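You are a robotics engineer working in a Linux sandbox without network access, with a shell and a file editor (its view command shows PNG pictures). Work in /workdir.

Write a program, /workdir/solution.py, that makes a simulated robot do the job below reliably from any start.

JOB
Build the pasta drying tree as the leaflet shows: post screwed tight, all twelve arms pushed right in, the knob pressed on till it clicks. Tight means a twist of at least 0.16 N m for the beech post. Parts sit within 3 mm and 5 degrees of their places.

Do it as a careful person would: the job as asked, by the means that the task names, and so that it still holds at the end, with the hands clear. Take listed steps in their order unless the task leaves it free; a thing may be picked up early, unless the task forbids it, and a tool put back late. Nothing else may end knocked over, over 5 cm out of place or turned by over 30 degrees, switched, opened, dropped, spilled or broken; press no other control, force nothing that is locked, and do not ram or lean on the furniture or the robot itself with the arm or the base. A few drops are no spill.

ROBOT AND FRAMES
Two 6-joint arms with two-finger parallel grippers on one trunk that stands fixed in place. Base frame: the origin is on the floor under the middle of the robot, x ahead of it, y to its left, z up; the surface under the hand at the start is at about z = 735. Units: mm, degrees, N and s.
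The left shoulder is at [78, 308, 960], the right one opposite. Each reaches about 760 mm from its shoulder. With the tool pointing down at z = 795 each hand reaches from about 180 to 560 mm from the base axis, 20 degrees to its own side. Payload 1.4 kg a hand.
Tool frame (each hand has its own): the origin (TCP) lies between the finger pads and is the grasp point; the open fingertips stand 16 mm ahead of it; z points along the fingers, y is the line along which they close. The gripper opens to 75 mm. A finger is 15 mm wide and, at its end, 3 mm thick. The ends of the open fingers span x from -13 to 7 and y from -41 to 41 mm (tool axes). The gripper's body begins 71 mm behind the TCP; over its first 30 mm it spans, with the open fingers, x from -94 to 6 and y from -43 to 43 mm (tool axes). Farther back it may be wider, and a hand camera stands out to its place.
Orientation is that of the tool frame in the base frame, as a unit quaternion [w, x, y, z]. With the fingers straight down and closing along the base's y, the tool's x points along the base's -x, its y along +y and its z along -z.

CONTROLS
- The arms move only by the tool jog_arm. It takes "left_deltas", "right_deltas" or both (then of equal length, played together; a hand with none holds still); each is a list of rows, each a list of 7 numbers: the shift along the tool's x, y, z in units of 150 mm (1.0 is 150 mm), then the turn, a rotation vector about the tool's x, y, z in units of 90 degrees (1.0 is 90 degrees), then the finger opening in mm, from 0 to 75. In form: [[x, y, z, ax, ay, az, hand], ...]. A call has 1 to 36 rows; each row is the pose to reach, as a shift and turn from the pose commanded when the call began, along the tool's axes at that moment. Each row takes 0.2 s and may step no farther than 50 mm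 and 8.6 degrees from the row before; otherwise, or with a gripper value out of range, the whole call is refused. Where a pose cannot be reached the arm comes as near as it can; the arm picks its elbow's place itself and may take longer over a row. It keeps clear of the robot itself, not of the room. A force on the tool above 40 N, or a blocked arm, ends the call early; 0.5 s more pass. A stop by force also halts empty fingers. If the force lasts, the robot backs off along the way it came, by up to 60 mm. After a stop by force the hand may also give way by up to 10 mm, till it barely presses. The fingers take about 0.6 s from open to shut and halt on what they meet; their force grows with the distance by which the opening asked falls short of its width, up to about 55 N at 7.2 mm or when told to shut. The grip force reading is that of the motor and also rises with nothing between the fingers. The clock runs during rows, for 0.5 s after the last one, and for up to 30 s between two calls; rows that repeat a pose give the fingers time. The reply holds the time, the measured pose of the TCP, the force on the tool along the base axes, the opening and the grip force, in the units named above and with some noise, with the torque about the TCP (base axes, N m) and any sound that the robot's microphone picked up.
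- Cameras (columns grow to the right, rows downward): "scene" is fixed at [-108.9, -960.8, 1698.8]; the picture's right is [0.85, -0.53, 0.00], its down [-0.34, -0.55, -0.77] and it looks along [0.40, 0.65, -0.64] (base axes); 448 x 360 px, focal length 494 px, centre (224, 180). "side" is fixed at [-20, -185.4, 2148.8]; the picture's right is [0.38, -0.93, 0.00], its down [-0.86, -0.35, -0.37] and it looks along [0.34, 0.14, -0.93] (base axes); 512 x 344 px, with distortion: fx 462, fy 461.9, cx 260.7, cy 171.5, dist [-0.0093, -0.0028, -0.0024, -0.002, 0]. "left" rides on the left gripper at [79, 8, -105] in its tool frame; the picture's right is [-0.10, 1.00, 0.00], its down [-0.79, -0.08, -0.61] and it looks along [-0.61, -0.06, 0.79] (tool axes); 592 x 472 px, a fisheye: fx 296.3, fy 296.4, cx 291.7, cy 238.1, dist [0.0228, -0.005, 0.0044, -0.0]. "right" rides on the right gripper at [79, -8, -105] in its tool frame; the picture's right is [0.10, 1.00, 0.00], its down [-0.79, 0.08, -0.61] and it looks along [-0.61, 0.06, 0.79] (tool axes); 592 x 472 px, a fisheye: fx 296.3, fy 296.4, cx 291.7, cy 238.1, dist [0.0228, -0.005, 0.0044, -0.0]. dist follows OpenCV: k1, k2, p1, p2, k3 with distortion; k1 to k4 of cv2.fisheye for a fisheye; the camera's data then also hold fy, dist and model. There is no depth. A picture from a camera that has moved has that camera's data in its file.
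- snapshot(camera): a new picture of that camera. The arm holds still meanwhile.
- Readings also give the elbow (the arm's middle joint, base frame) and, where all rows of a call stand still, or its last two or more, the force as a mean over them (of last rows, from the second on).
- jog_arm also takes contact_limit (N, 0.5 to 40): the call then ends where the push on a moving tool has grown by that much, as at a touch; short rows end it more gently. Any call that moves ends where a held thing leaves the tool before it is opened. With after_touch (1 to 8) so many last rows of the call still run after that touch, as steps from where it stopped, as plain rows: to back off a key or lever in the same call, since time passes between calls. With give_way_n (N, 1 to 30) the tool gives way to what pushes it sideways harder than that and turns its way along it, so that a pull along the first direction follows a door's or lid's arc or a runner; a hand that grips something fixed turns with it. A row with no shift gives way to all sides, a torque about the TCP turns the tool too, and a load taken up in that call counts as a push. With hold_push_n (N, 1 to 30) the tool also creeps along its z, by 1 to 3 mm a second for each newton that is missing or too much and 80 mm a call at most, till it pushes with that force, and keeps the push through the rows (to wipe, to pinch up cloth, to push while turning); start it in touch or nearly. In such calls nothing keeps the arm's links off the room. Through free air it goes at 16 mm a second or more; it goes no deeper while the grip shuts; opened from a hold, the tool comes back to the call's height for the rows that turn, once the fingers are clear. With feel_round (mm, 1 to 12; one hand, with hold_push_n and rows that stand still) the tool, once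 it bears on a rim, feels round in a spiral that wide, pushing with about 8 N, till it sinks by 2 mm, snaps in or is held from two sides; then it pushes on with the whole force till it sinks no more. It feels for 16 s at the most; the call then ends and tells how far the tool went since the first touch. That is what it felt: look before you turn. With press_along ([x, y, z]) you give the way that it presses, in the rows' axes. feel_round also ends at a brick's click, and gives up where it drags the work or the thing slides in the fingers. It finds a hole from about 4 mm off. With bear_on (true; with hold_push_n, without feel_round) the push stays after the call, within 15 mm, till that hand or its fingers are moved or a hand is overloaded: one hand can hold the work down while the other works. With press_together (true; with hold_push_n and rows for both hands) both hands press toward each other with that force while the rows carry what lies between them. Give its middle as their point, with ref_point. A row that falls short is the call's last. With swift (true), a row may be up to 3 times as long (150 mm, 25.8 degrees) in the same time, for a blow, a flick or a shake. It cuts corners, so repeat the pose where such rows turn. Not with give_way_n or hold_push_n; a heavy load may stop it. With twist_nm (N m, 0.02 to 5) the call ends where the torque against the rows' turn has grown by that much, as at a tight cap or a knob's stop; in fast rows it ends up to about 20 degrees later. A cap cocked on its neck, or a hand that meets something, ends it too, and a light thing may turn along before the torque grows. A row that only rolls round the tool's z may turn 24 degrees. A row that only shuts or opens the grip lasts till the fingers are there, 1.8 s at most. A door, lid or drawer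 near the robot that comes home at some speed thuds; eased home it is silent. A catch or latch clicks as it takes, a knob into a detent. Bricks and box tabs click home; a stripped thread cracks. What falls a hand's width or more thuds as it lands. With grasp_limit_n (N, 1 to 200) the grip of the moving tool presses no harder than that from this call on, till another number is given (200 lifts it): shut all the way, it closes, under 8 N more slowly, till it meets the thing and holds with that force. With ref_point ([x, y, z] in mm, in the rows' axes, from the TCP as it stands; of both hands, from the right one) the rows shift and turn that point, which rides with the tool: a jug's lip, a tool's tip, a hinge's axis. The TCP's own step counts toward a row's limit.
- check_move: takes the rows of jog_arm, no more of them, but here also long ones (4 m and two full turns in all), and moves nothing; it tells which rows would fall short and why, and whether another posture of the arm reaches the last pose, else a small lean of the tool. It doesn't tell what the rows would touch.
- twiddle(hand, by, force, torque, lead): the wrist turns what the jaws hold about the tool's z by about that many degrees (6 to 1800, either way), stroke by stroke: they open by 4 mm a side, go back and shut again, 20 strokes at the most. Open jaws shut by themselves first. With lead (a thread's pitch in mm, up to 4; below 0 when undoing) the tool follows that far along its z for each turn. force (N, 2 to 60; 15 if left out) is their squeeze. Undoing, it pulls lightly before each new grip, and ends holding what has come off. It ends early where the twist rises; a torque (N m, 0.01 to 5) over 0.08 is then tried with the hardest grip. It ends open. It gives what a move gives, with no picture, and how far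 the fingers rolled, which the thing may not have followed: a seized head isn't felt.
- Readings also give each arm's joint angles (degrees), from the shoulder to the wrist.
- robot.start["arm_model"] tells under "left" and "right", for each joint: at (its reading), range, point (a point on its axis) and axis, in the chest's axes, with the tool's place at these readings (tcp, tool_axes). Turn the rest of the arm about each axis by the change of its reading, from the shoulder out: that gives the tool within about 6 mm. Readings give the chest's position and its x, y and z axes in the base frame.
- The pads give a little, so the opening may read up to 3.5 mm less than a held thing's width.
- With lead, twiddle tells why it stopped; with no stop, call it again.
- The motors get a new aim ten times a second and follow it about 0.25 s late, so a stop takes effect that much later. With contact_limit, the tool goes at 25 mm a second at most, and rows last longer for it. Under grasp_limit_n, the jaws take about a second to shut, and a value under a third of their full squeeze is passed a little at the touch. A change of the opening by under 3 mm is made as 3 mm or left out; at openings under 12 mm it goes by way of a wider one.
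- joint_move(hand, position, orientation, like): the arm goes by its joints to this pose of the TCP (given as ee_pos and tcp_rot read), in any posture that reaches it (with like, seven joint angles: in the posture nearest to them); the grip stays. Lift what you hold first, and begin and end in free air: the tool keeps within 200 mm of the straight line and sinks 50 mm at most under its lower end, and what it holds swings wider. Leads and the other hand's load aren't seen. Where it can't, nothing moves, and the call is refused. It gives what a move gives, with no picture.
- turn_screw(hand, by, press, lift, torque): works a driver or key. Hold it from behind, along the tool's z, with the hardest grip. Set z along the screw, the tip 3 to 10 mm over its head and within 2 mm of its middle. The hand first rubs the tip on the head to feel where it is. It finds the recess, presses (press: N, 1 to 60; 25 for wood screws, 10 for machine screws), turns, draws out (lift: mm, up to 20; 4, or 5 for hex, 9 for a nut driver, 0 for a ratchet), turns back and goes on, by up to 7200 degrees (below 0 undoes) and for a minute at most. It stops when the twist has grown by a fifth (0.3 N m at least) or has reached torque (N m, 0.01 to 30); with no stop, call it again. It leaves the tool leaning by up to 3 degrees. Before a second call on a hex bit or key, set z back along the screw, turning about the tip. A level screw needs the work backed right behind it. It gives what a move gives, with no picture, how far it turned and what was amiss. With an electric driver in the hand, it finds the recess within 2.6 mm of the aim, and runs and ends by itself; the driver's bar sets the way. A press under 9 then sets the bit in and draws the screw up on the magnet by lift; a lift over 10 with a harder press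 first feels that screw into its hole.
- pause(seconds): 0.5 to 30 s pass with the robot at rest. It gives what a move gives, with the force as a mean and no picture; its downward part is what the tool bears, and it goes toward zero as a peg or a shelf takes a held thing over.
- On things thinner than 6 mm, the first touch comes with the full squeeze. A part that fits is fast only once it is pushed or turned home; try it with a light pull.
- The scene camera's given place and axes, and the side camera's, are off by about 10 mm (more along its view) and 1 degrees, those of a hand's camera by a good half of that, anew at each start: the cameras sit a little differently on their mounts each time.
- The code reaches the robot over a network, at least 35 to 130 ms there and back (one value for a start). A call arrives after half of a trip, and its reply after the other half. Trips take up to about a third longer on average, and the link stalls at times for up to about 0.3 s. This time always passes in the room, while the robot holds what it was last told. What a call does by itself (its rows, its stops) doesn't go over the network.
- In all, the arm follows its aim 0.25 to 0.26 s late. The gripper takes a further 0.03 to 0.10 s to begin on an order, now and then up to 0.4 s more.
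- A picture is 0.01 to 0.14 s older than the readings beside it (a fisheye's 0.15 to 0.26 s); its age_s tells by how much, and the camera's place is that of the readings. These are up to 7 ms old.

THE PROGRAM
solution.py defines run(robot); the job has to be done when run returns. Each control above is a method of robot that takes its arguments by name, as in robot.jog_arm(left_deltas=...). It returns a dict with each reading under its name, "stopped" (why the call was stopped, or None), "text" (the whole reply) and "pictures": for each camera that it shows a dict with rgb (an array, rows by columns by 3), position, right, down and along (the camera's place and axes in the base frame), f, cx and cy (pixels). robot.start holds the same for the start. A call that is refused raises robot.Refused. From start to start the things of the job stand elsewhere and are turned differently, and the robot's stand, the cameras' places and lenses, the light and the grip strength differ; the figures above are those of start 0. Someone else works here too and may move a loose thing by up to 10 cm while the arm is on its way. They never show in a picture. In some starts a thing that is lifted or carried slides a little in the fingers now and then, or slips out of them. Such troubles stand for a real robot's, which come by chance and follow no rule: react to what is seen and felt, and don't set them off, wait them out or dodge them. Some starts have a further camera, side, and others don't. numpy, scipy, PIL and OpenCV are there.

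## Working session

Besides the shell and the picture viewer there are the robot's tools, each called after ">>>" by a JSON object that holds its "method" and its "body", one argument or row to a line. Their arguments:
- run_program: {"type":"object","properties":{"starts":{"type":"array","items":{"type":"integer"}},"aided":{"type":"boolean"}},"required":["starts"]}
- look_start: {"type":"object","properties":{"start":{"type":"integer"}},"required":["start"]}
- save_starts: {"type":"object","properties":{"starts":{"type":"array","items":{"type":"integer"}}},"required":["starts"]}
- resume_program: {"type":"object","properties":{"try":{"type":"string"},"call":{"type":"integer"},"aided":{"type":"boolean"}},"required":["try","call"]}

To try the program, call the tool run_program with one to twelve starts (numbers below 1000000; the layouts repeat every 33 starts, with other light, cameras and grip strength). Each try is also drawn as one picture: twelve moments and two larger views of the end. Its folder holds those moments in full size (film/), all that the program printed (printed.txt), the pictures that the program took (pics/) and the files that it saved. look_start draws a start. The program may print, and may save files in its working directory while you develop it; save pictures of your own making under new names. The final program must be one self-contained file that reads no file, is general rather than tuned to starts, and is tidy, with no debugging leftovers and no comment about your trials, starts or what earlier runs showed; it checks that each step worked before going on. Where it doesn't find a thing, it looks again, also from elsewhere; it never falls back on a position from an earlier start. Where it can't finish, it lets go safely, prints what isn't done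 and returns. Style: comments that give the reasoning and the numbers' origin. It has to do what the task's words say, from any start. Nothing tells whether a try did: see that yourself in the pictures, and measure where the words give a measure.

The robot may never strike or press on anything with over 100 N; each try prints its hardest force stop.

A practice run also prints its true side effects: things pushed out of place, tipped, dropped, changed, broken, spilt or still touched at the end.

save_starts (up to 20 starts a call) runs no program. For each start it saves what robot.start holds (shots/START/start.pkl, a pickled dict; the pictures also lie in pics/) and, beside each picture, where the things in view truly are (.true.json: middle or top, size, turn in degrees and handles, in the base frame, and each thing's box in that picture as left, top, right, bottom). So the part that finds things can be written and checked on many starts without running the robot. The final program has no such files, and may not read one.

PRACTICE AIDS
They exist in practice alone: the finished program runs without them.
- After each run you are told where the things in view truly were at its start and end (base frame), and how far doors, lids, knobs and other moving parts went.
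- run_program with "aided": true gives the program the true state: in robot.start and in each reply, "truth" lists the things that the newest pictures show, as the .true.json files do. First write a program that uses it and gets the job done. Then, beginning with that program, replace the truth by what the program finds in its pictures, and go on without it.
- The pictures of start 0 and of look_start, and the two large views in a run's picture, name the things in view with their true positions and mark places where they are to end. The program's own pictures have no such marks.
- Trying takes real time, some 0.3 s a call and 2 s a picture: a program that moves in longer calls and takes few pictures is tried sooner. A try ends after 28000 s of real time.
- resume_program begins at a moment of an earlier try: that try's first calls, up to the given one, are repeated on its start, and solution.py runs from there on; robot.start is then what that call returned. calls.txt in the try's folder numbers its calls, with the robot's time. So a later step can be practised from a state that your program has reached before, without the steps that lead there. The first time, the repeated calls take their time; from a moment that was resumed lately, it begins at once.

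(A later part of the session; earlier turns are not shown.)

```bash
cd /workdir && sed -n 420,700p src/p2_vision.py
```

```text
        """How each point's pixel moves with a twist at centre: points x 2 x 6."""
        uv = view.project(camera, points)
        by_shift = np.stack([view.project(camera, points + 0.1 * e) - uv for e in (X, Y, Z)], -1) / 0.1
        return np.concatenate([by_shift, np.cross((points - centre)[:, None], by_shift) * RAD], -1)

    def search(self, view, camera, outline, centre, C):
        """Among twists drawn from the covariance C, the one that lays the outline best on its colour."""
        uv, normals = view.trace(camera, outline)
        J = self.pixel_moves(view, camera, outline.points, centre)
        root, best = np.linalg.cholesky(C), np.zeros(6)
        pixels = np.sqrt(np.median(((J @ root) ** 2).sum((1, 2))))
        scale = 1.4
        while scale * pixels > 1.5:
            draws = best + scale * self.random.normal(size=(500, 6)) * (np.arange(500) > 0)[:, None]
            moved = uv[:, None] + np.swapaxes(J @ root @ draws.T, 1, 2)
            inner, outer = (view.share(view.soft, moved + k * normals[:, None], outline.colours)
                            for k in (-3, 3))
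            best = draws[((inner - outer).mean(0) - 0.004 * dot(draws, draws)).argmax()]
            scale *= 0.45
        return root @ best

    def match(self, view, thing):
        """Fits a thing's outline to a picture; None where too little of the thing is in view."""
        arm, camera = view.arm, view.camera()
        pose = arm.tool(view.q) @ thing.pose if thing.holder is arm else thing.world()
        centre, eye = place(pose), place(camera)
        if thing.solids and max(s.r for s in thing.solids) * view.focal[0] < 3.3 * norm(centre - eye):
            return None
        others = self.solids([thing], frames=True) if thing.solids else []
        S = self.influence(view, thing, centre)
        C = S @ self.P @ S.T + np.diag(PICTURE_SPREAD ** 2 + np.r_[[norm(centre - eye) / 1000] * 3, 0, 0, 0, 0] ** 2)
        bias = arm.error[BIAS][0] if thing.solids else 0
        change = np.zeros(7)
        for reach in (None, 4, 3, 2, 2):
            outline = thing.outline(nudged(pose, change), eye, others)
            uv, normals = view.trace(camera, outline)
            shown = sample(view.clear, uv - (2 if thing.solids else -5) * normals) > 0.9
            if thing.solids:
                shown &= sample(view.clear, uv + normals) > 0.9
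            if shown.sum() < 14:
                return None
            outline, uv, normals = Outline(*(v[shown] for v in outline)), uv[shown], normals[shown]
            if reach is None:
                change[:6] = self.search(view, camera, outline, centre, C[:6, :6])
                continue
            offsets, found = view.edges(uv, normals, outline.colours, reach)
            moves = self.pixel_moves(view, camera, outline.points, centre + change[:3])
            J = np.c_[np.einsum("ni,nij->nj", normals, moves), np.ones(len(uv))]
            wanted = offsets - bias + J[:, :6] @ change[:6]
            for tolerance in (reach / 2, reach / 4, reach / 4):
                weights = found / (1 + ((wanted - J @ change) / tolerance) ** 2)
                weights *= min(1, EDGE_COUNT / (found.sum() + 1)) / EDGE_SPREAD ** 2
                H = J.T @ (J * weights[:, None])
                damp = np.linalg.inv(np.eye(7) + H @ C)
                pull = damp @ J.T @ (weights * wanted)
                change = C @ pull
        fits = found & (abs(wanted - J @ change) < 1)
        blended = (view.share(view.maps, uv + 2.5 * normals, outline.colours) > 0.4) & ~found
        blended &= view.share(view.maps, uv - 2.5 * normals, outline.colours) > 0.4
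        share = fits.sum() / max(14, len(uv) - 0.7 * blended.sum())
        dbg_see(view, thing, uv, fits, share, change, pull @ change, wanted - J @ change)  #D
        K = self.P @ S.T
        return Fit(share * (fits.sum() >= 10), pull @ change > SURPRISE, change, K @ pull, self.P - K @ damp @ H @ K.T)

    def learn(self, fit):
        self.P = (fit.P + fit.P.T) / 2
        self.correct(fit.correction)

    def see(self, view, thing, doubt=True):
        """Learns from a thing's outline if half of it fits; returns the share that does, or None."""
        fit = self.match(view, thing)
        if fit and fit.surprising:
            # Rather than bend the arms' model to it, suppose that the thing has moved.
            if not (doubt and thing.solids and fit.share > 0.6):
                return 0.0
            self.loosen(thing, thing.freedom * (1 + norm(fit.twist[:3]) + norm(fit.twist[3:6])))
            return self.see(view, thing, doubt=False)
        if fit and fit.share >= 0.5:
            self.learn(fit)
        return fit and fit.share

    def correct(self, change):
        for arm in self.arms:
            arm.error += change[arm.slot:arm.slot + ERRORS]
        for thing in self.things:
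            if thing.pose is not None:
                thing.pose = nudged(thing.pose, change[thing.slot:thing.slot + 6])

    def see_fingers(self, view):
        """The open fingers show how the camera sits on its mount."""
        fingers = Thing("fingers", [])
        fingers.pose, fingers.holder = frame(), view.arm
        return self.see(view, fingers)


# ---------------------------------------------------------------- finding things

CELL = 3.0                                      # the maps from above cover what the arms can reach
GRID = np.stack(np.meshgrid(np.arange(120, 780, CELL), np.arange(-690, 690, CELL), [0.0],
                            indexing="ij"), -1)[:, :, 0]


def from_above(views, height, known=()):
    """Maps of the colours, and of bare table, on a level plane, as seen past the known solids."""
    total, weight = 0, 1e-3
    for view in views:
        camera = view.camera()
        uv = view.project(camera, GRID + height * Z)
        slant = unit(place(camera) - GRID - height * Z)[..., 2]
        w = sample(view.clear, uv) * np.maximum(slant, 0) ** 2
        w *= ~hidden(place(camera), (GRID + height * Z).reshape(-1, 3), known, 2.5).reshape(w.shape)
        total = total + w[..., None] * np.dstack([sample(view.maps, uv), sample(view.table, uv)])
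        weight = weight + w
    return dict(zip(COLOURS + ("table",), np.moveaxis(np.float32(total / weight[..., None]), -1, 0)))


def patch(radius):
    """Offsets of the cells of a square patch."""
    steps = CELL * np.arange(-round(radius / CELL), round(radius / CELL) + 1)
    return np.stack(np.meshgrid(steps, steps, [0.0], indexing="ij"), -1)[:, :, 0]


def mean_over(image, mask):
    return cv2.filter2D(np.float32(image), -1, np.float32(mask / mask.sum()),
                        borderType=cv2.BORDER_CONSTANT)


def ring(inner, outer):
    return (norm(patch(outer)) >= inner) & (norm(patch(outer)) <= outer)


def peak(score):
    at = np.unravel_index(score.argmax(), score.shape)
    return score[at], GRID[at]


def find_bars(image, length, radius, offsets=(0,)):
    """Best match of parallel bars with nothing beside them: its score, middle and azimuth."""
    cells, best = patch(np.hypot(length / 2, max(offsets)) + 2 * radius + 8), (-1,)
    for angle in np.arange(-90, 90, 4):
        lengthwise, across, _ = np.moveaxis(cells @ spin(2, angle), -1, 0)
        off = abs(across[..., None] - np.array(offsets)).min(-1)
        bars = (abs(lengthwise) < length / 2) & (off < radius)
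        beside = (abs(lengthwise) < length / 2 + 14) & (off < radius + 14) & ~bars
        kernel = np.float32(bars / bars.sum() - beside / beside.sum())
        score, at = peak(cv2.filter2D(image, -1, kernel, borderType=cv2.BORDER_CONSTANT))
        best = max(best, (score, at, angle), key=lambda found: found[0])
    return best


def covered(solids, margin):
    """The cells under these solids."""
    return np.any([np.zeros(GRID.shape[:2], bool)] + [
        to_segment(GRID, s.a * [1, 1, 0], s.b * [1, 1, 0]) < s.r + margin for s in solids], 0)


def guess_rack(views, side):
    """The rack on one side, from the single picture that shows it best; and that picture."""
    found = []
    for view in views:
        wood = from_above([view], TABLE + RACK_H)["wood"] * (side * GRID[..., 1] > -30)
        found.append(find_bars(wood, DOWEL_L, DOWEL_R, [s.a[1] for s in RACK]) + (view,))
    score, at, angle, view = max(found, key=lambda f: f[0])
    dbg("rack", side, [round(f[0], 2) for f in found], at, angle)  #D
    return (frame(spin(2, angle), at + (TABLE + RACK_H) * Z) if score > 0.3 else None), view


def guess_foot(views):
    """A white disc with little white round it, which tells it from the leaflet and the floor."""
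    maps = from_above(views, TABLE + FOOT_RIM)
    around = ring(FOOT_R + 12, FOOT_R + 30)
    score, at = peak(mean_over(maps["marble"], ring(0, FOOT_R)) - mean_over(maps["marble"], around)
                     + 0.3 * mean_over(maps["table"], around))
    dbg("foot", score, at)  #D
    return [frame(p=at + TABLE * Z)] if score > 0.55 else []


def guess_knob(views):
    """Red on bare table (the leaflet has red on white); it stands or lies any way round."""
    maps = from_above(views, TABLE + BALL_R)
    score, at = peak(mean_over(maps["red"], ring(0, BALL_R))
                     * ramp(mean_over(maps["table"], ring(28, 46)), 0.1, 0.4))
    dbg("knob", score, at)  #D
    if score < 0.3:
        return []
    cells = maps["red"] * (norm(GRID - at) < 35)
    at = (GRID * cells[..., None]).sum((0, 1)) / cells.sum() + TABLE * Z
    sink = (BALL_R - COLLAR_R) / BALL_Z
    ways = [unit(heading(a) + sink * Z) for a in range(0, 360, 20)]
    return ([frame(p=at + step) for step in 2 * patch(3).reshape(-1, 3)]
            + [along(way, at + COLLAR_R * Z - 22 * way * [1, 1, 0]) for way in ways])


def guess_post(views, known):
    """A thick bar of beech that lies (at times propped up at one end), or stands on its holder."""
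    guesses, free = [], ~covered(known, 4)
    score, at, angle = find_bars(from_above(views, TABLE + POST_R + 4)["wood"] * free, POST_H, POST_R)
    dbg("post lying", score, at, angle)  #D
    if score > 0.3:
        for rise in (0, -0.045, 0.045, -0.09, 0.09):
            way = unit(heading(angle) + rise * Z)
            guesses.append(along(way, at + (TABLE + POST_R + abs(rise) * POST_H / 2) * Z - way * POST_H / 2))
    slices = [from_above(views, TABLE + h) for h in (40, 100, 160, 220)]
    score, at = peak(np.mean([mean_over(s["wood"], ring(0, POST_R - 4)) for s in slices], 0) * free)
    dbg("post standing", score, at)  #D
    if score > 0.4:
        guesses.append(frame(p=at + (TABLE + 12) * Z))
    return guesses


def guess_dowel(views, known):
    """A thin bar of beech that no known thing explains: on the table, on a rack, or aslant."""
    score, at, angle, height = max((find_bars(from_above(views, TABLE + h, known)["wood"], DOWEL_L, DOWEL_R) + (h,)
                                    for h in (DOWEL_R, RACK_H + 4)), key=lambda found: found[0])
    dbg("stray", score, at, angle, height)  #D
    ways = [unit(heading(angle + turn) + rise * Z) for turn in (-3, 0, 3) for rise in np.linspace(-0.24, 0.24, 9)]
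    return [along(way, at + (TABLE + h) * Z - way * DOWEL_L / 2 + aside * heading(angle + 90))
            for way in ways for h in (DOWEL_R, 14, RACK_H, 32) for aside in (-3, 0, 3)
            if h - abs(way[2]) * DOWEL_L / 2 > 2 and score > 0.2]


def veins(view, centre):
    """The marble's fine pattern on rings round the post, a column for every 2 degrees; 0 where hidden."""
    points = centre + np.arange(30, 69, 2)[:, None, None] * heading(np.arange(0, 360, 2))
    uv = view.project(view.camera(), points)
    shown = cv2.erode(np.float32(sample(view.soft, uv)[..., 1] > 0.6), np.ones((3, 5)))
    light = sample(view.light, uv) * shown
    around = cv2.blur(light, (15, 5)) / (cv2.blur(shown, (15, 5)) + 1e-6)
    return np.clip(light - around, -0.12, 0.12) * shown


def has_turned(before, after):
    """Whether two patterns of veins differ by more than a turn of 12 degrees; alike, they match by 0.7 or more."""
    match = max((before * np.roll(after, step, 1)).sum() for step in range(-6, 7))
    dbg("veins", match / (norm(before.ravel()) * norm(after.ravel())))  #D
    return match < 0.6 * norm(before.ravel()) * norm(after.ravel())


def turned_to_holes(views, pose, holes, may_flip):
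    """The post's pose turned about its axis, or end for end, to put the holes on the dark spots."""
    flip = frame(spin(0, 180), POST_H * Z)
    poses = np.array([pose @ end @ frame(spin(2, angle), slide * Z) for end in (frame(), flip)[:1 + may_flip]
                      for slide in (0, -4, 4) for angle in range(0, 360, 4)])
    ways = np.array([hole_frame(*hole)[:3, 2] for hole in holes])
    mouths = POST_R * ways + HOLE_Z[[level for level, _ in holes]][:, None] * Z
    score = 0
    for view in views:
        camera = view.camera()
        below, middle, above = (view.project(camera, carry(poses, mouths + dz * Z)) for dz in (-11, 0, 11))
        facing = dot(ways @ np.swapaxes(poses[:, :3, :3], 1, 2), unit(place(camera) - carry(poses, mouths)))
        darker = np.minimum(sample(view.light, below), sample(view.light, above)) - sample(view.light, middle)
        wood = np.minimum(sample(view.maps, below), sample(view.maps, above))[..., 0]
        score = score + (ramp(facing, 0.3, 0.6) * wood * (np.clip(darker, 0, 0.6) - 0.1)).sum(1)
    dbg("holes", score.max(), score.reshape(-1, 270).max(1))  #D
    return poses[score.argmax()], score.max()
```

```bash
cd /workdir && W=220 ./lg.sh 017_start26 478 530 | grep -vE "see [lr] (rack|dowel n=.* off|None)" | head -90; sed -n 1647,1660p runs/017_start26/dbg.txt | cut -c1-160
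```

```text
[478] play l rows=3 t=715.1 at [338.4 154.7 895.7] lag [-0.4 0.6 -0.6 0.2 -0.2 0.1] F [-2.3 0.8 -0.9] w 10.6 
[478] play r rows=3 t=715.1 at [422.2 -104.7 888.2] lag [-0.2 0.5 1.1 -0.3 -0.2 -0.1] F [3.5 -0.6 -0.1] w 10.6 
[478] tip left [-0.43 -0.26 3.37]
[478] tip right [1.05 -0.5 4.36]
[479] play l rows=2 t=716.1 at [338. 154.4 894.9] lag [-0.1 0.5 -0.4 0.2 -0.4 0.2] F [-1.1 0.8 -0.7] w 10.6 
[479] play r rows=2 t=716.1 at [422. -103.3 889.1] lag [0. 0.5 1. -0.2 0.1 -0.2] F [-0.3 -0.5 -1.3] w 10.6 
[479] tip left [0.36 0.49 3.25]
[479] tip right [0.3 -0.48 2.93]
[480] play l rows=2 t=717.1 at [337.9 153.1 894.9] lag [0.8 0.2 0. 0. -0.4 0.1] F [-2.3 2.1 -0.4] w 10.6 
[480] play r rows=2 t=717.1 at [422.8 -102.3 890.1] lag [-0.9 1. -0. -0.1 0.2 -0.] F [-3.1 0.3 0.1] w 10.6 
[480] tip left [0.69 0.72 2.09]
[480] tip right [-0.7 1.23 2.27]
[481] play l rows=5 t=718.8 at [338.2 149.5 894.2] lag [3.5 -5.3 0.7 -1.2 -0.6 -0.1] F [-2.1 3.7 0.5] w 10.6 
[481] play r rows=5 t=718.8 at [419.3 -93. 889.7] lag [-0.4 0.7 0.4 -0.2 -0.1 -0.2] F [2.7 -0.2 0.2] w 10.6 
[481] tip left [3.64 1.55 -1.11]
[481] tip right [-0.7 0.54 -7.67]
[482] play r rows=5 t=720.4 at [416.9 -85.5 889.5] lag [-0.5 0.8 0.5 -0.2 -0.2 -0.2] F [0.1 -1.2 -1.8] w 10.6 
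[482] tip right [-0.68 0.42 -15.62]
[483] play l rows=4 t=721.8 at [335.4 165.3 894.6] lag [-0.7 0.4 0.6 -0.5 0.2 -0.2] F [1.9 -1.9 0.8] w 10.6 
[484] play l rows=11 t=724.7 at [254.7 445. 1041.1] lag [-0.7 0.5 0.2 0.1 0.2 0.3] F [-1.9 -1. -2.7] w 10.6 
[485] TRUTH marbl[381,26,752,27,0] dowel[280,464,1020,-142,16] dowel[400,103,856,76,2] dowel[363,-51,856,76,2] dowel[406,-50,883,108,8] beech[381,26,884,78,0] red t[239,-195,757,59,0]
[486] play l rows=11 t=727.6 at [325.9 195.4 892.2] lag [-0.3 -1.3 -0. -0.3 -0.2 -0.3] F [2.4 -0.9 1.2] w 10.6 
[487] TRUTH marbl[381,26,752,27,0] dowel[338,162,879,108,6] dowel[400,103,856,76,2] dowel[363,-51,856,76,2] dowel[406,-50,883,108,8] beech[381,26,884,78,0] red t[239,-195,757,59,0]
[487] see l tree n=104 share=0.91 m=1 res=0.16 [0.09 -0.84 0.59 -0.02 -0.03 -0.08 -0.05] off [0.6 -1.5 0.8]
[488] play l rows=5 t=729.4 at [335. 161.1 894.7] lag [0.9 -0.3 0.1 0. -0.4 0.] F [-1.7 2.2 -0.3] w 10.6 
[489] TRUTH marbl[381,26,752,27,0] dowel[347,128,882,107,6] dowel[400,103,856,76,2] dowel[363,-51,856,76,2] dowel[406,-50,883,108,8] beech[381,26,884,78,0] red t[239,-195,757,59,0]
[489] see l tree n=123 share=0.95 m=2 res=0.19 [-0.12 -0.41 0.04 0.09 0.05 -0.06 -0.11] off [0.5 -1.9 0.3]
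[489] tip left [-0.23 1.97 11.89] [True]
[489] CHECKPOINT lined1
[490] play r rows=2 t=730.6 at [416.3 -84.1 889.6] lag [-3. 5. 2. 1.3 0.3 0.3] F [1.6 -3.3 -0.2] w 10.6 
[491] play l rows=2 t=731.6 at [336.9 158.5 896.5] lag [0.7 -0.1 0.7 0.4 -0.1 0.3] F [-1.2 1.4 -0.2] w 10.6 
[491] tip left [-1.68 0.24 8.63]
[492] play l rows=2 t=732.6 at [338.5 156.1 897.8] lag [-0.4 0.1 -0. 0.4 0.3 0.4] F [-1.5 2.4 -0.1] w 10.6 
[492] tip left [-2.25 -1.06 5.98]
[493] play l rows=2 t=733.6 at [338.3 154.3 897.1] lag [-0.7 0.2 -0. 0.4 0.5 0.2] F [-1.7 1.5 -1.] w 10.6 
[493] tip left [-1.25 -0.72 4.29]
[494] play l rows=2 t=734.7 at [337.9 153.1 896.3] lag [-0.1 0.1 0.7 0.2 0.4 0.1] F [-1.3 1.2 -0.7] w 10.6 
[494] tip left [-0.21 0.62 3.31]
[495] play l rows=2 t=735.7 at [339.3 151. 897.5] lag [-0.5 0.7 0.4 0.1 0.4 0.2] F [-1.6 1.3 -0.8] w 10.6 
[495] tip left [-1.4 -0.09 0.9]
[496] play l rows=5 t=737.3 at [340.7 145.2 898.] lag [1.1 -2.6 -0.2 -0.4 0.1 -0.1] F [-1.2 2.9 -1.1] w 10.6 
[496] tip left [-0.74 -0.03 -4.89]
[497] play l rows=4 t=738.7 at [343.9 136.4 897.4] lag [0.3 -1.4 0.4 -0.3 0.1 0.1] F [-2.4 1.7 -0.1] w 10.6 
[497] tip left [-0.43 0.01 -14.3]
[498] play l rows=5 t=740.4 at [345.3 131.1 898.4] lag [20.6 -32.8 14.6 -8.3 -5. -3.1] F [-3.2 10.2 -0.2] w 10.6 
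[498] play r rows=5 t=740.4 at [415.1 -81.8 889.5] lag [-10.2 21.5 12.1 6.6 1.9 2.] F [5. -10.8 2.4] w 10.6 
[498] tip left [-3.25 0.41 -19.94]
[498] tip right [-1.51 -0.27 -20.68]
[499] play l rows=3 t=741.6 at [344.3 132.6 895.8] lag [5.4 -7.1 3.1 -1.8 -1.1 -0.5] F [0.8 1.6 1.6] w 10.6 
[499] play r rows=3 t=741.6 at [415.4 -83.1 889.5] lag [-2. 3.9 2.1 1.5 0.2 0.4] F [2.6 -2.6 1.3] w 10.6 
[500] play l rows=17 t=745.6 at [407.5 135.1 896.5] lag [-0.4 -10.8 1.2 -3.2 -0. -1.5] F [-2.3 5.6 -0.8] w 10.6 
[500] play r rows=17 t=745.6 at [355.1 -84.6 891.] lag [2.4 10. 6.7 2.4 -1.1 0.3] F [-2.8 -4.9 -1.2] w 10.6 
[501] play l rows=5 t=747.2 at [405.4 134.7 896.9] lag [-4.1 -28.9 5.9 -7.9 1.3 -2.4] F [5.6 10.2 0.7] w 10.6 
[501] play r rows=5 t=747.2 at [355.6 -82.6 892.1] lag [10.2 23.8 20.7 6.3 -4.1 3.4] F [-4. -10.6 -1.8] w 10.6 
[501] tip left [-2.12 2.25 -20.33]
[501] tip right [-4.11 -0.17 -21.54]
[502] play l rows=3 t=748.5 at [406.3 136. 896.9] lag [0.3 -6.3 0. -1.9 0.1 -0.3] F [-0.7 2.1 0.4] w 10.6 
[502] play r rows=3 t=748.5 at [355.1 -84.4 890.2] lag [2.1 4.5 3.6 1.1 -0.8 0.4] F [0.4 -1.2 1.] w 10.6 
[503] play l rows=9 t=751.1 at [406.2 160. 948.9] lag [-0.2 0.5 2.9 -0.5 -0. -0.2] F [-0.5 -1.2 -1.1] w 28.5 
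[503] play r rows=9 t=751.1 at [340.2 -122.8 932.6] lag [-0.4 -0.5 0.7 0.1 0.1 0.3] F [-0.6 -0.1 -1.2] w 28.8 
[504] TRUTH marbl[382,27,752,-3,0] dowel[400,104,881,76,3] dowel[436,85,856,47,2] dowel[329,-32,856,48,2] dowel[364,-50,881,77,7] beech[382,27,884,48,0] red t[239,-195,757,59,0]
[504] see l tree n=127 share=0.94 m=1 res=0.18 [-1.04 0.8 0.07 0.06 -0.1 0.98 -0.05] off [-1.1 -1.9 0.5]
[504] left in [0.9367493995196157, 0.7371007371007371] [0.09 -0.01 -16.41]
[505] see r tree n=165 share=0.90 m=6 res=0.28 [3.26 0.68 0.85 0.02 -0.01 0.43 -0.02] off [1.9 -1.5 1.3]
[505] left in [0.8963763509218055, 0.7915057915057916] [0.52 -0.07 -8.91]
[505] MISHAP Traceback (most recent call last):
[506] play l rows=13 t=754.7 at [255.6 445.2 1039.9] lag [-1.7 0.4 1.4 0.1 0.1 0.5] F [0.1 0.6 -0.3] w 28.5 
[507] play r rows=11 t=757.5 at [259. -443.6 1044.1] lag [-0.7 -0.5 -1.9 -0.2 0.5 -0.6] F [-1.8 1.9 -1.4] w 28.8 
[508] play l rows=6 t=759.4 at [280.9 319.5 1052.5] lag [-2.1 -0.1 0.8 0.5 0.5 -0.2] F [1.6 0.2 1.6] w 74.9 
[508] play r rows=6 t=759.4 at [282.8 -326. 1055.4] lag [-1.2 0.3 -0.8 0.1 0.1 0.1] F [1.2 -0.6 1.1] w 74.9 
[509] see l fingers n=71 share=0.99 m=0 res=0.08 [-0.11 -0.01 -0.04 -0. -0. -0. -0.03] 
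[510] see r fingers n=67 share=1.00 m=1 res=0.12 [-0.08 0.05 -0.01 0.01 -0. 0. -0.06] 
[511] play l rows=9 t=762.1 at [434.3 235.2 1049.6] lag [0.4 -0.7 0.1 0.1 -0.1 0.5] F [-0.9 -0.2 -0.1] w 74.9 
[511] play r rows=9 t=762.1 at [438.5 -241.9 1045.2] lag [0.1 -1.1 1. -0.3 -0.3 -0.3] F [0.3 0.1 1.6] w 74.9 
[512] see l fingers n=70 share=0.97 m=2 res=0.12 [-0.13 -0.16 0.12 -0.02 -0.03 -0.01 0.02] 
[513] see r fingers n=68 share=0.93 m=1 res=0.13 [-0. 0.09 0.04 0.01 -0.03 -0.02 -0.04] 
[514] play l rows=10 t=765.0 at [345.2 138.8 1053.5] lag [0.2 0.1 0.3 -0.2 -0.2 -0.3] F [2.3 -1.5 2.5] w 74.9 
[514] play r rows=10 t=765.0 at [345.6 -143.9 1044.8] lag [-1. 1.9 1.1 0.1 -0.2 0.4] F [1.9 0.8 0.7] w 74.9 
[515] see l fingers n=70 share=0.94 m=1 res=0.10 [-0.06 0.08 -0.02 -0.01 0. -0.01 -0.06] 
[516] see r fingers n=71 share=0.95 m=0 res=0.08 [-0.03 0. 0.02 -0.01 -0.01 0.01 -0.] 
[517] play l rows=9 t=767.8 at [403.6 355.8 1049.4] lag [-0.6 -1.3 -0. -0.2 -0.1 -0.5] F [-2.6 0.7 -2.6] w 74.9 
[517] play r rows=9 t=767.8 at [407.5 -359.3 1043.9] lag [-0.7 -0.8 0.5 -0. 0.1 0.3] F [-2.9 0.9 -2.8] w 74.9 
[518] see l fingers n=71 share=0.98 m=0 res=0.09 [-0. 0.1 0.03 -0.01 0.02 -0.01 -0.02] 
[519] see r fingers n=71 share=0.99 m=0 res=0.11 [-0.02 -0.04 -0. -0.01 -0.02 0. -0.05] 
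[519] foot 0.92 [378. 27. 0.]
[519] see l tree n=193 share=0.87 m=1 res=0.17 [1.51 0.83 -0.89 0.04 -0.08 0.22 -0.08] off [1.2 0.2 -0.2]
[519] see r tree n=152 share=0.82 m=1 res=0.22 [-0.63 -0.92 -0.91 0.03 0.14 -0.13 0.06] off [0.6 -1.3 -0.3]
[519] see l tree n=192 share=0.93 m=1 res=0.17 [-1.45 0.24 -0.56 -0.04 0.15 -0.11 -0.07] off [-0.1 -0.6 -0.1]
[519] see r tree n=144 share=0.85 m=1 res=0.23 [-1.62 -0.01 -0.33 0.05 0.1 0.05 0.03] off [-0.7 -0.7 0.1]
[519] see l tree n=33 share=0.97 m=2 res=0.10 [-1.81 -1.43 0.29 -0.08 0.08 -0.17 -0.08] off [-1.3 -2. 0.7]
[525] MISHAP ^^^^^^^^^^^^^^^^^^^^^^^^^^^^^^^^^
        **options, **({"swift": True} if swift else {})))
        ^^^^^^^^^^^^^^^^^^^^^^^^^^^^^^^^^^^^^^^^^^^^^^^^
  File "solution.py", line 2275, in call
    try: r = getattr(s._r, name)(**kw)
             ~~~~~~~~~~~~~~~~~~~^^^^^^
           ~~~~~~~~~~~~^^
Refused: row 1 steps farther than a row can; nothing moved

[526] play l rows=5 t=782.0 at [416.1 170.3 884.8] lag [-0.9 -0.1 -0.1 -0.1  0.1 -0.2] F [-2.3  0.2  0.5] w 10.6   
```

```bash
cd /workdir && python3 - <<'E'
import json
for l in open('runs/017_start26/calls.jsonl'):
    d=json.loads(l)
    if d['n'] in (504,505,509,510,513,519,522,523,524,525) :
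        th=d['r'].get('truth'); th=th['things'] if isinstance(th,dict) else th
        print(d['n'],d['name'],d['kw'].get('camera'),[(t['centre'],t['yaw'],t['tilt']) for t in (th or []) if t['name']=='dowel arm' and t['centre'][2]>870] if d['name']=='snapshot' else '')
        if d['n'] in(524,525): print(d['kw'])
E
W=220 ./lg.sh 017_start26 519 526 | grep -vE "see [lr] (rack|tree)" | grep -v "see . dowel n=.*share=0.[89].*off \[-\?[01]\.[0-9] " | tail -22; python3 pic.py 017_start26 504 505
```

```text
504 snapshot left [([400.0, 104.0, 881.0], 76.0, 3), ([364.0, -50.0, 881.0], 77.0, 7)]
505 snapshot right [([400.0, 104.0, 881.0], 76.0, 3), ([364.0, -50.0, 881.0], 77.0, 7)]
509 snapshot left [([400.0, 104.0, 881.0], 76.0, 3), ([364.0, -50.0, 881.0], 77.0, 7)]
510 snapshot right [([400.0, 104.0, 881.0], 76.0, 3), ([364.0, -50.0, 881.0], 77.0, 7)]
513 snapshot right [([400.0, 104.0, 881.0], 76.0, 3), ([364.0, -50.0, 881.0], 77.0, 7)]
519 snapshot right [([400.0, 104.0, 881.0], 76.0, 3), ([364.0, -50.0, 881.0], 77.0, 7)]
522 snapshot right [([400.0, 104.0, 881.0], 76.0, 3), ([364.0, -50.0, 881.0], 77.0, 7)]
523 jog_arm None 
524 jog_arm None 
{'left_deltas': [[0.0, 0.0, 0.0, 3.1355580065701507e-18, -3.481128592859029e-17, 2.4295903816735195e-17, 0.0], [0.0, 0.0, 0.0, 3.1355580065701507e-18, -3.481128592859029e-17, 2.4295903816735195e-17, 0.0]], 'right_deltas': [[7.579122514774402e-16, 0.0, 0.0, -1.6218094249790376e-17, -3.9667044190719777e-17, -1.9752235004741302e-17, 0.0], [7.579122514774402e-16, 0.0, 0.0, -1.6218094249790376e-17, -3.9667044190719777e-17, -1.9752235004741302e-17, 0.0]], 'grasp_limit_n': 200}
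525 jog_arm None 
{'left_deltas': [[-0.07923233083893023, -0.0021844062468987127, -0.00086107376425313, -0.0034213099533366882, 0.004541765787627739, -0.0038997303071153715, 0.0], [-0.15172198003683035, 0.0071649390057943185, 0.01837313308941096, -0.004174028928395755, -0.029281701220816032, 0.0033286845749418525, 0.0], [-0.22502438288943513, 0.015326353998228797, 0.034418309932997694, -0.004639086132657729, -0.06310868713145656, 0.010744303645334225, 0.0], [-0.22502438288943513, 0.015326353998228797, 0.034418309932997694, -0.004639086132657729, -0.06310868713145656, 0.010744303645334225, 0.0], [-0.22502438288943513, 0.015326353998228797, 0.034418309932997694, -0.004639086132657729, -0.06310868713145656, 0.010744303645334225, 0.0]], 'right_deltas': [[-0.2798747200645592, -0.35969968074159964, 0.00026593635705088065, -0.23119029597986132, 0.0005581801130619454, -0.3206061218120693, 0.0], [-0.37637306480726085, -0.3329195170930363, 0.010201794867480582, -0.23750510746553605, -0.03848321238412348, -0.3270117340615251, 0.0], [-0.47308926295111026, -0.3057671668782124, 0.01460101920619953, -0.24395504323096087, -0.0774210219926666, -0.3342097945401409, 0.0], [-0.47308926295111026, -0.3057671668782124, 0.01460101920619953, -0.24395504323096087, -0.0774210219926666, -0.3342097945401409, 0.0], [-0.47308926295111026, -0.3057671668782124, 0.01460101920619953, -0.24395504323096087, -0.0774210219926666, -0.3342097945401409, 0.0]], 'swift': True}
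[519] see l dowel n=62 share=1.00 m=2 res=0.08 [0.06 -0.46 -0.37 -0.03 -0.22 -0.23 -0.01] off [0.1 -0.1 -0.3]
[519] see l dowel n=63 share=1.00 m=1 res=0.07 [0.07 -0.25 -0.53 -0.01 -0.15 -0.13 -0.02] off [-0.9 0.1 -0.4]
[519] see l dowel n=63 share=1.00 m=1 res=0.09 [-0.13 -0.28 -0.54 -0.01 -0.13 -0.11 0.02] off [-0.7 0.1 -0.7]
[519] see l dowel n=64 share=1.00 m=0 res=0.09 [0.23 -0.13 -0.24 -0.01 -0.07 -0.07 0.01] off [-1.5 0.2 -0.4]
[519] see r knob n=27 share=0.95 m=0 res=0.12 [-0.97 0.52 0.38 -0.12 0.19 0.06 -0.01] off [0.2 -1. -0.4]
[519] see r dowel n=65 share=1.00 m=1 res=0.09 [0.33 0.42 0.58 0.04 -0.02 0.05 0.] off [1.2 -2.2 -1.1]
[519] see r dowel n=63 share=1.00 m=1 res=0.10 [0.11 0.18 0.65 0.03 0.01 0.02 -0.02] off [0.6 -2. -1.]
[519] see r dowel n=58 share=1.00 m=1 res=0.10 [0.1 -0.03 0.8 0.03 0.01 -0. -0.05] off [1.4 -2.7 -0.7]
[519] see r dowel n=58 share=1.00 m=1 res=0.09 [0.64 -0.14 0.04 0.01 -0. -0.06 -0.09] off [1.1 -1.5 -1.]
[519] review [('knob', ([0.93, 0.84, 0.95])), ('dowel', ([0.81, 0.55, 1. , 0.93, 0.48, 0.79])), ('dowel', ([1., 1., 1.])), ('dowel', ([1., 1., 1.])), ('dowel', ([1. , 0.98, 1.])), ('dowel', ([1. , 0.98, 1.])), ('dowel', 
[519] CHECKPOINT fit_level1
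[520] play l rows=7 t=774.1 at [407.5 169.5 937.1] lag [0.5 -2.1 0.5 -0.2 -0.1 -0.4] F [0.9 0.5 1.] w 29.4 
[520] play r rows=7 t=774.1 at [339.8 -120.7 942.3] lag [-3. 2.4 -0.3 0.4 0. 0.1] F [2.6 1.8 1.7] w 30.4 
[521] see l dowel n=61 share=0.70 m=1 res=0.15 [0.51 -0.65 -0.5 0.13 -0.09 0.55 -0.04] off [-0.2 0.3 0.5]
[522] see r dowel n=68 share=0.66 m=89 res=0.17 [-12.99 3.5 4.79 1.85 -2.41 4.2 0.12] off [-11.9 -3.8 7.4]
[522] see r dowel n=25 share=0.59 m=3 res=0.08 [4.24 -2. -18.67 6.53 -2.77 -31.86 -0.01] off [-0.4 -5.2 2.9]
[523] play l rows=19 t=779.0 at [406.7 136.1 887.2] lag [-0. 0.1 -1.3 0.4 0.2 0.3] F [-0.4 0.4 0.4] w 29.4 
[523] play r rows=19 t=779.0 at [303.3 -61.8 859.8] lag [0.9 2. 0.3 0.1 -0.3 0.1] F [-1.5 -1. 0.3] w 30.4 
[524] play l rows=2 t=780.2 at [407.1 136.3 886.4] lag [-0.4 -0.1 -0.5 0.3 0. 0.] F [-2.6 1.2 -0.1] w 10.6 {'grasp_limit_n': 200} 
[524] play r rows=2 t=780.2 at [303.1 -59.8 859.8] lag [1.1 0.1 0.3 -0.1 -0.3 -0.7] F [-1.8 -1.2 0.5] w 10.9 {'grasp_limit_n': 200} 
[525] MISHAP ^^^^^^^^^^^^^^^^^^^^^^^^^^^^^^^^^
[526] play l rows=5 t=782.0 at [416.1 170.3 884.8] lag [-0.9 -0.1 -0.1 -0.1 0.1 -0.2] F [-2.3 0.2 0.5] w 10.6 
```

View /workdir/v/m.png

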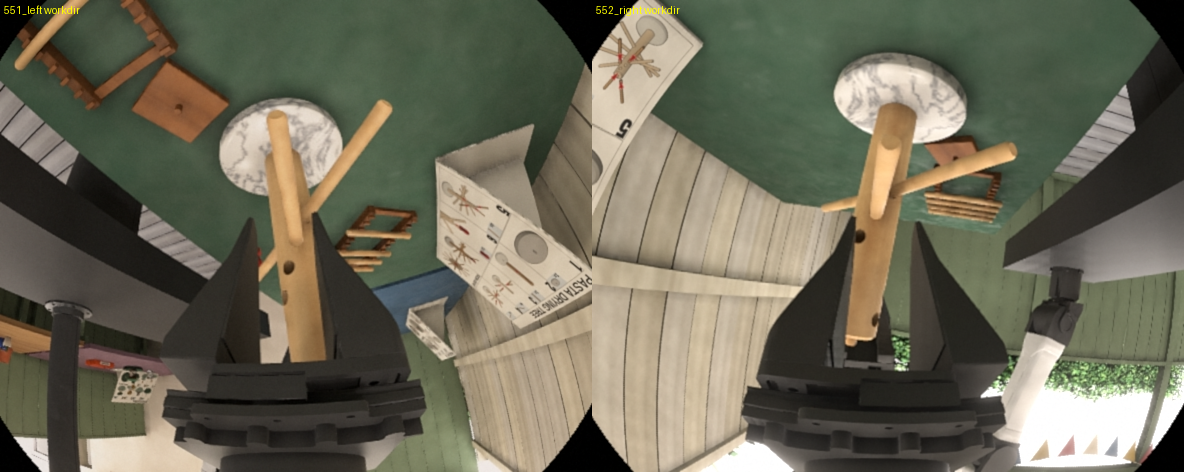

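```bash
cd /workdir && W=230 ./lg.sh 017_start7 17 30 "see . (rack|dowel|fingers)|rack|review" | tail -32; echo; W=230 ./lg.sh 017_start7 438 449 | tail -30
```

```text
[17] play r rows=2 t=28.3 at [327.7 -171.8 758.3] lag [-0.4 0.6 -0.6 0.3 -0. -0.1] F [3.1 -0.8 3.5] w 30.0 {'grasp_limit_n': 200} 
[18] play r rows=4 t=29.7 at [326.6 -172. 799.3] lag [0.8 0.8 3.4 0.3 0.1 -0.1] F [0.7 0.2 -1.4] w 30.0 
[19] TRUTH marbl[479,44,752,122,0] beech[304,78,757,-71,90] red t[318,-167,791,-156,88]
[19] see r knob n=90 share=0.80 m=11 res=0.32 [-0.35 0.72 0.92 0.44 0.91 -0.89 0.04] held off [-0.3 -1.1 0.]
[19] see r knob n=90 share=0.83 m=10 res=0.32 [-0.35 0.72 1.15 0.64 1.31 -0.89 0.] held off [-0.3 -1.1 0.1]
[19] see r knob n=90 share=0.79 m=10 res=0.30 [-0.36 0.73 1.08 0.53 1.07 -0.92 0.] held off [-0.3 -1.1 0.1]
[20] play r rows=14 t=33.3 at [320.1 -134.8 793.5] lag [0.9 0. -0.1 -0. -0.4 0.7] F [1.5 1.2 -1.] w 30.0 
[21] play r rows=8 t=35.5 at [321.9 -134.2 759.1] lag [-0. -0.6 -1.1 -0.3 -0.2 0.6] F [-0.6 1.4 0.2] w 30.0 
[22] play r rows=9 t=38.1 at [315.1 -123.6 817.4] lag [-0.9 1.4 0.1 0.2 -0.1 -0.3] F [0.6 0.4 -1.9] w 48.0 
[23] TRUTH marbl[479,44,752,122,0] beech[304,78,757,-71,90] red t[330,-140,751,23,88]
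[23] see r knob n=80 share=0.90 m=3 res=0.15 [3.06 1.22 1.46 -0.83 -0.59 -1.27 -0.01] off [-0.5 -1.6 0.6]
[23] see r foot n=53 share=0.98 m=2 res=0.11 [-0.07 0.73 -0.04 -0.23 -0.08 0.16 -0.04] off [-0.9 -1. 0.5]
[23] see r post n=31 share=0.74 m=8 res=0.08 [-0.96 0.28 1.48 0.09 0.05 0.02 0.2] off [-1.2 -2.1 -0.6]
[23] plan knob 69.42 ('right', ([480., -260., 735.]), ([0.33, -0.61, -0.72]), ([0.37, -0.63, -0.68]))
[24] play r rows=5 t=40.0 at [304.6 -96.7 796.4] lag [0.4 -1. 0.4 -0.5 -0.5 0.] F [-1.1 -2.5 0.7] w 51.1 
[25] see r knob n=71 share=0.90 m=1 res=0.14 [0.91 -0.73 0.33 0.02 0.01 0.16 -0.03] off [0.1 -3.1 0.1]
[25] see r foot n=39 share=0.97 m=5 res=0.13 [0.33 -0.97 1.65 0.14 -0.06 -0.17 0.08] off [-0.2 -2.8 2.2]
[25] see r post n=53 share=0.86 m=5 res=0.20 [0.02 -1.43 1.15 -0.08 0.1 -0.05 -0.06] off [-0.7 -3.8 -0.3]
[26] play r rows=7 t=42.2 at [320.9 -128.9 760.9] lag [0.3 -0.4 -0. -0. 0. -0.] F [-1.1 0. 0.3] w 51.1 stopped in row 7 (right hand): the force on the tool passed its limit at 40 N (the readings are from after the stop); the comma
[26] MISHAP teps_left()[0][0]()
[27] play r rows=9 t=44.5 at [301.7 -93.3 803.3] lag [-0.7 0.6 1.1 0.6 -0.1 -0.3] F [0. -1. -1.8] w 51.1 
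[28] play r rows=12 t=47.5 at [267.9 -437.4 1029.7] lag [0.4 2.3 2.6 -0.3 -0.3 -0.1] F [2.1 -0.7 0.4] w 51.1 
[29] play r rows=2 t=48.5 at [257. -443.3 1038.9] lag [0.3 1.9 2.2 -0.2 -0.3 -0.1] F [1.3 -1.5 1.] w 51.1 
[30] play l rows=5 t=50.1 at [279.8 321.3 1052.4] lag [-0.8 0.5 -0.1 0.2 0.2 -0.1] F [-0.1 -0.6 -0.1] w 74.9 
[30] play r rows=5 t=50.1 at [280.5 -321.8 1053.2] lag [0.4 1.7 -0.4 -0.5 0.3 0.3] F [2.1 -0.5 1.9] w 74.9 

[439] play r rows=5 t=706.1 at [475.5 -259.4 811.5] lag [0.4 -0.8 0.1 -0. -0.1 -0.1] F [0.3 0.2 -1.4] w 30.0 
[440] TRUTH marbl[397,7,752,140,0] dowel[373,83,977,-72,35] dowel[417,84,952,-105,23] dowel[452,65,928,-134,23] dowel[472,34,904,-160,23] dowel[474,-11,880,167,2] dowel[456,-47,856,137,2] dowel[337,59,856,140,2] dowel[319,22,880,1
[440] see r knob n=69 share=0.71 m=3 res=0.26 [1.15 -0.15 0.21 0.16 -1.46 0.01 0.01] held off [-0.4 -4. 0.3]
[440] see r knob n=67 share=0.77 m=1 res=0.30 [1.44 -0.12 0.24 0.2 -2.55 0.02 0.01] held off [-0.5 -4. 0.3]
[440] see r knob n=69 share=0.77 m=1 res=0.31 [1.67 -0.14 0.33 0.18 -3.7 0.01 0.02] held off [-0.7 -4. 0.4]
[441] play r rows=10 t=709.0 at [395.2 2.3 1063.3] lag [0.2 1. -1.3 -0.5 -0.1 -0.1] F [-4. -2.5 -2.7] w 30.0 
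[442] TRUTH marbl[397,7,752,140,0] dowel[373,83,977,-72,35] dowel[417,84,952,-105,23] dowel[452,65,928,-134,23] dowel[472,34,904,-160,23] dowel[474,-11,880,167,2] dowel[456,-47,856,137,2] dowel[337,59,856,140,2] dowel[319,22,880,1
[442] see r knob n=78 share=0.73 m=2 res=0.20 [0.15 -0.19 -0.28 -1.12 0.54 0.01 -0.05] held off [-0.1 -5.4 -0.5]
[442] see r knob n=78 share=0.75 m=1 res=0.21 [-0.08 -0.43 -0.3 -1.99 1.33 0.03 -0.05] held off [0. -5.3 -0.6]
[442] see r knob n=80 share=0.76 m=1 res=0.17 [-0.31 -0.65 -0.36 -2.84 2.15 0.04 -0.07] held off [0.1 -5.2 -0.7]
[442] see r tree n=68 share=0.81 m=6 res=0.15 [-0.8 -3.92 -1.24 -0.2 0.19 -0.23 0.07] off [0.3 -4.9 -1.4]
[442] viewpoint -60 55 0 8.85 [(45.77388100129822, 15)]
[443] play l rows=10 t=711.8 at [353.4 84. 1086.7] lag [-0.8 -1. 0.3 -0.2 -0.5 -0.3] F [3. -0.7 2.3] w 74.9 
[444] TRUTH marbl[397,7,752,140,0] dowel[373,83,977,-72,35] dowel[417,84,952,-105,23] dowel[452,65,928,-134,23] dowel[472,34,904,-160,23] dowel[474,-11,880,167,2] dowel[456,-47,856,137,2] dowel[337,59,856,140,2] dowel[319,22,880,1
[444] see l tree n=54 share=0.72 m=3 res=0.30 [-0.58 1.63 -0.47 0.11 0.03 0.02 0.17] off [0.2 -0.8 -0.6]
[444] see l knob n=34 share=0.95 m=3 res=0.17 [-0.18 0.61 -0.61 -0.04 -0.19 0.06 0.12] held off [0.4 -2.2 0.7]
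[444] knob off [-0.05 -1.13 -10.52 0.32 -0.16 -0.]
[445] play r rows=6 t=713.7 at [394.3 4.3 1051.7] lag [0.6 -0.4 0.6 0.3 -0.7 -0.1] F [2.4 1.9 1.3] w 30.0 
[445] viewpoint -15 70 0 25.31 [(45.77388100129822, 15), (-59.930364786833266, 80)]
[446] play l rows=11 t=716.6 at [296. 33.6 1061.6] lag [1.6 -1.5 -0.1 -0.5 -0.4 0.3] F [0.7 -1.2 1.5] w 74.9 
[447] TRUTH marbl[397,7,752,140,0] dowel[373,83,977,-72,35] dowel[417,84,952,-105,23] dowel[452,65,928,-134,23] dowel[472,34,904,-160,23] dowel[474,-11,880,167,2] dowel[456,-47,856,137,2] dowel[337,59,856,140,2] dowel[319,22,880,1
[447] see l tree n=49 share=0.64 m=6 res=0.22 [1. 2.52 0.23 -0.1 -0.02 0.25 0.05] off [1.5 0.9 0.1]
[447] see l knob n=38 share=0.80 m=5 res=0.15 [0.33 0.15 -1.02 -0.24 0.08 0.03 -0.11] held off [-0.1 -0.9 0.7]
[447] see l knob n=38 share=0.80 m=1 res=0.16 [0.39 0.08 -1.06 -0.4 0.29 0. -0.11] held off [0.1 -1. 0.6]
[447] see l knob n=38 share=0.80 m=1 res=0.15 [0.38 0.07 -1.05 -0.43 0.35 -0. -0.1] held off [0.1 -0.9 0.6]
[447] knob off [0.96 -0.74 -3.93 1.01 -0.74 -0.]
[448] play r rows=5 t=718.4 at [393.9 3.1 1046.5] lag [1.5 -0.2 1.6 0.2 -0.3 -0.1] F [1.5 3.1 1.4] w 30.0 
[449] TRUTH marbl[397,7,752,140,0] dowel[373,83,977,-72,35] dowel[417,84,952,-105,23] dowel[452,65,928,-134,23] dowel[472,34,904,-160,23] dowel[474,-11,880,167,2] dowel[456,-47,856,137,2] dowel[337,59,856,140,2] dowel[319,22,880,1
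[449] see l tree n=49 share=0.48 m=1 res=0.16 [0.17 0.09 0.35 -0.05 -0.01 0.01 0.06] off [0.6 -1.4 0.2]
[449] MISHAP T_H + SPIGOT_H)) for _ in range(3)):
```

```bash
cd /workdir && grep -n "def line_up" -A62 src_v5/p6_arms.py; cat ent.py; cat hs.sh; wc -l harness.py
```

```text
86:    def line_up(self, arms):
87-        """Brings the dowels' tips to 4 mm before their holes. Held low at first, they show the holes."""
88-        self.travel({arm: arm.reading_for(shifted(self.aim(arm, -45), -3 * Z)) for arm in arms})
89-        for arm in arms:
90-            self.loosen(self.held(arm)[0], [0.5, 0, 0.5, 0, 0.4, 0], arm.tool()[:3, :3])
91-        self.sight(arms)
92-        self.glide({arm: self.aim(arm, -12) for arm in arms}, STEADY, relative=True)
93-        self.sight(arms)
94-        self.glide({arm: self.aim(arm, -4) for arm in arms}, GENTLE, relative=True)
95-        self.settle({arm: self.aim(arm, -4) for arm in arms}, 1.5)
96-
97-    def bear(self, seats, forces):
98-        """Pushes tools at their poses with one force after the other; seats: {arm: (pose, way)}."""
99-        self.play({arm: [(pushing(arm, arm.reading_for(seat), force * way), 0) for force in forces]
100-                   for arm, (seat, way) in seats.items()})
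101-
102-    def seats(self, arms, depth):
103-        return {arm: (self.aim(arm, depth), -self.mouth(arm)[:3, 2]) for arm in arms}
104-
105-    def depths(self):
106-        depths = np.array([-self.tip(arm, self.held(arm)[0])[2] for arm in self.arms])
107-        dbg("depths", depths)  #D
108-        return depths
109-
110-    def enter(self, arms):
111-        """Feels the dowels into their holes; one that meets the post instead is drawn back.
112-
113-        Told to its full depth, a blocked one reads up to 7 mm deep by what yields, a free one over 13.
114-        """
115-        self.bear(self.seats([arm for arm in self.arms if arm not in arms], HOLE_DEPTH), [0, 3])
116-        self.bear(self.seats(arms, 1), [0, 0, 2, 3, 3])
117-        self.play(self.feel(self.seats(arms, 2), 4, 4))
118-        self.bear(self.seats(self.arms, HOLE_DEPTH), [0, 0, 0])
119-        for arm, depth in zip(self.arms, self.depths()):
120-            self.held(arm)[0].fast = depth > 10
121-        self.glide({arm: self.aim(arm, -15) for arm in self.arms if not self.held(arm)[0].fast})
122-
123-    def press_home(self):
124-        """Pushes both arms against the ends of their holes; False, and drawn back, if they do not end there.
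125-
126-        If the tree gives way, the sum of the depths still holds; what yields adds up to 8 mm to it.
127-        """
128-        for _ in range(3):
129-            seats = self.seats(self.arms, HOLE_DEPTH)
130-            self.bear(seats, [4, 9, 14, 14, 14])
131-            depths = self.depths()
132-            self.bear(seats, [8, 3, 3])
133-            if depths.sum() > 2 * HOLE_DEPTH + 12:
134-                break
135-            if depths.sum() > 2 * HOLE_DEPTH and depths.min() > 12:
136-                return True
137-            self.play(self.feel(seats, 6, 3))
138-        for arm in self.arms:
139-            self.held(arm)[0].fast = False
140-        self.glide({arm: self.aim(arm, -40) for arm in self.arms})
141-        self.loosen(self.tree, flat(6, 3))
142-        return False
143-
144-    def turn_tree(self):
145-        """Holding it by two arms, turns the tree on, so that the next holes face the hands.
146-
147-        It turns clockwise, which can only tighten the post.
148-        """
import sys,re,numpy as np
for d in sys.argv[1:]:
    L=open(f'runs/{d}/dbg.txt').read().split('\n'); print('==',d)
    i=0
    while i<len(L):
        m=re.match(r'\[(\d+)\] CHECKPOINT lined(\d)',L[i])
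        if m:
            T={'left':[],'right':[]}; j=i+1
            while j<len(L) and not re.search(r' see |CHECKPOINT|MISHAP',L[j]):
                t=re.match(r'\[\d+\] tip (\w+) \[(.*?)\]',L[j])
                if t: T[t[1]].append(np.array(t[2].split(),float))
                j+=1
            out=f'{m[1]:>4} L{m[2]}'
            for a,v in T.items():
                if len(v)>=6: out+=f'  {a[0]}: ({v[4][0]:+.1f},{v[4][1]:+.1f},{v[4][2]:.1f}) '+' '.join(f'{-x[2]:.1f}' for x in v[5:])
                elif v: out+=f'  {a[0]}: in '+' '.join(f'{-x[2]:.1f}' for x in v)
            print(out)
        if 'MISHAP' in L[i]: print('   MISHAP',L[i][:8])
        i+=1
#!/bin/bash
cd /workdir; ./hh.sh ${EXP:-h1.py} ${@:-$(seq 0 32)} > /tmp/all.txt 2>&1
python3 - <<'E'
import re,collections
D=collections.defaultdict(dict)
for l in open('/tmp/all.txt'):
    m=re.match(r'\[(\d+)\] (WARN \w+|route short by) (\S+)(.*)',l)
    if m:
        k=m[2].split()[-1] if 'WARN' in m[2] else 'route'; v=float(m[3]); w=re.findall(r"'(\w+)'",m[4]); 
        if k not in D[int(m[1])] or v<D[int(m[1])][k][0]: D[int(m[1])][k]=(round(v),'/'.join(w[1:]))
    m=re.match(r'(\d+) (FAIL.*|robot s .*)',l)
    if m: D[int(m[1])][m[2][:4]]=m[2].replace('robot s ','').replace('Mishap','')[:130]
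    if 'Error' in l: print(l)
for s in sorted(D):
    if len(D[s])>1: print(s,*[f'{k}{v}' if isinstance(v,tuple) else v for k,v in D[s].items()])
print('times',[int(D[s]['robo'].split()[0]) for s in sorted(D) if 'robo' in D[s]])
E
66 harness.py
```

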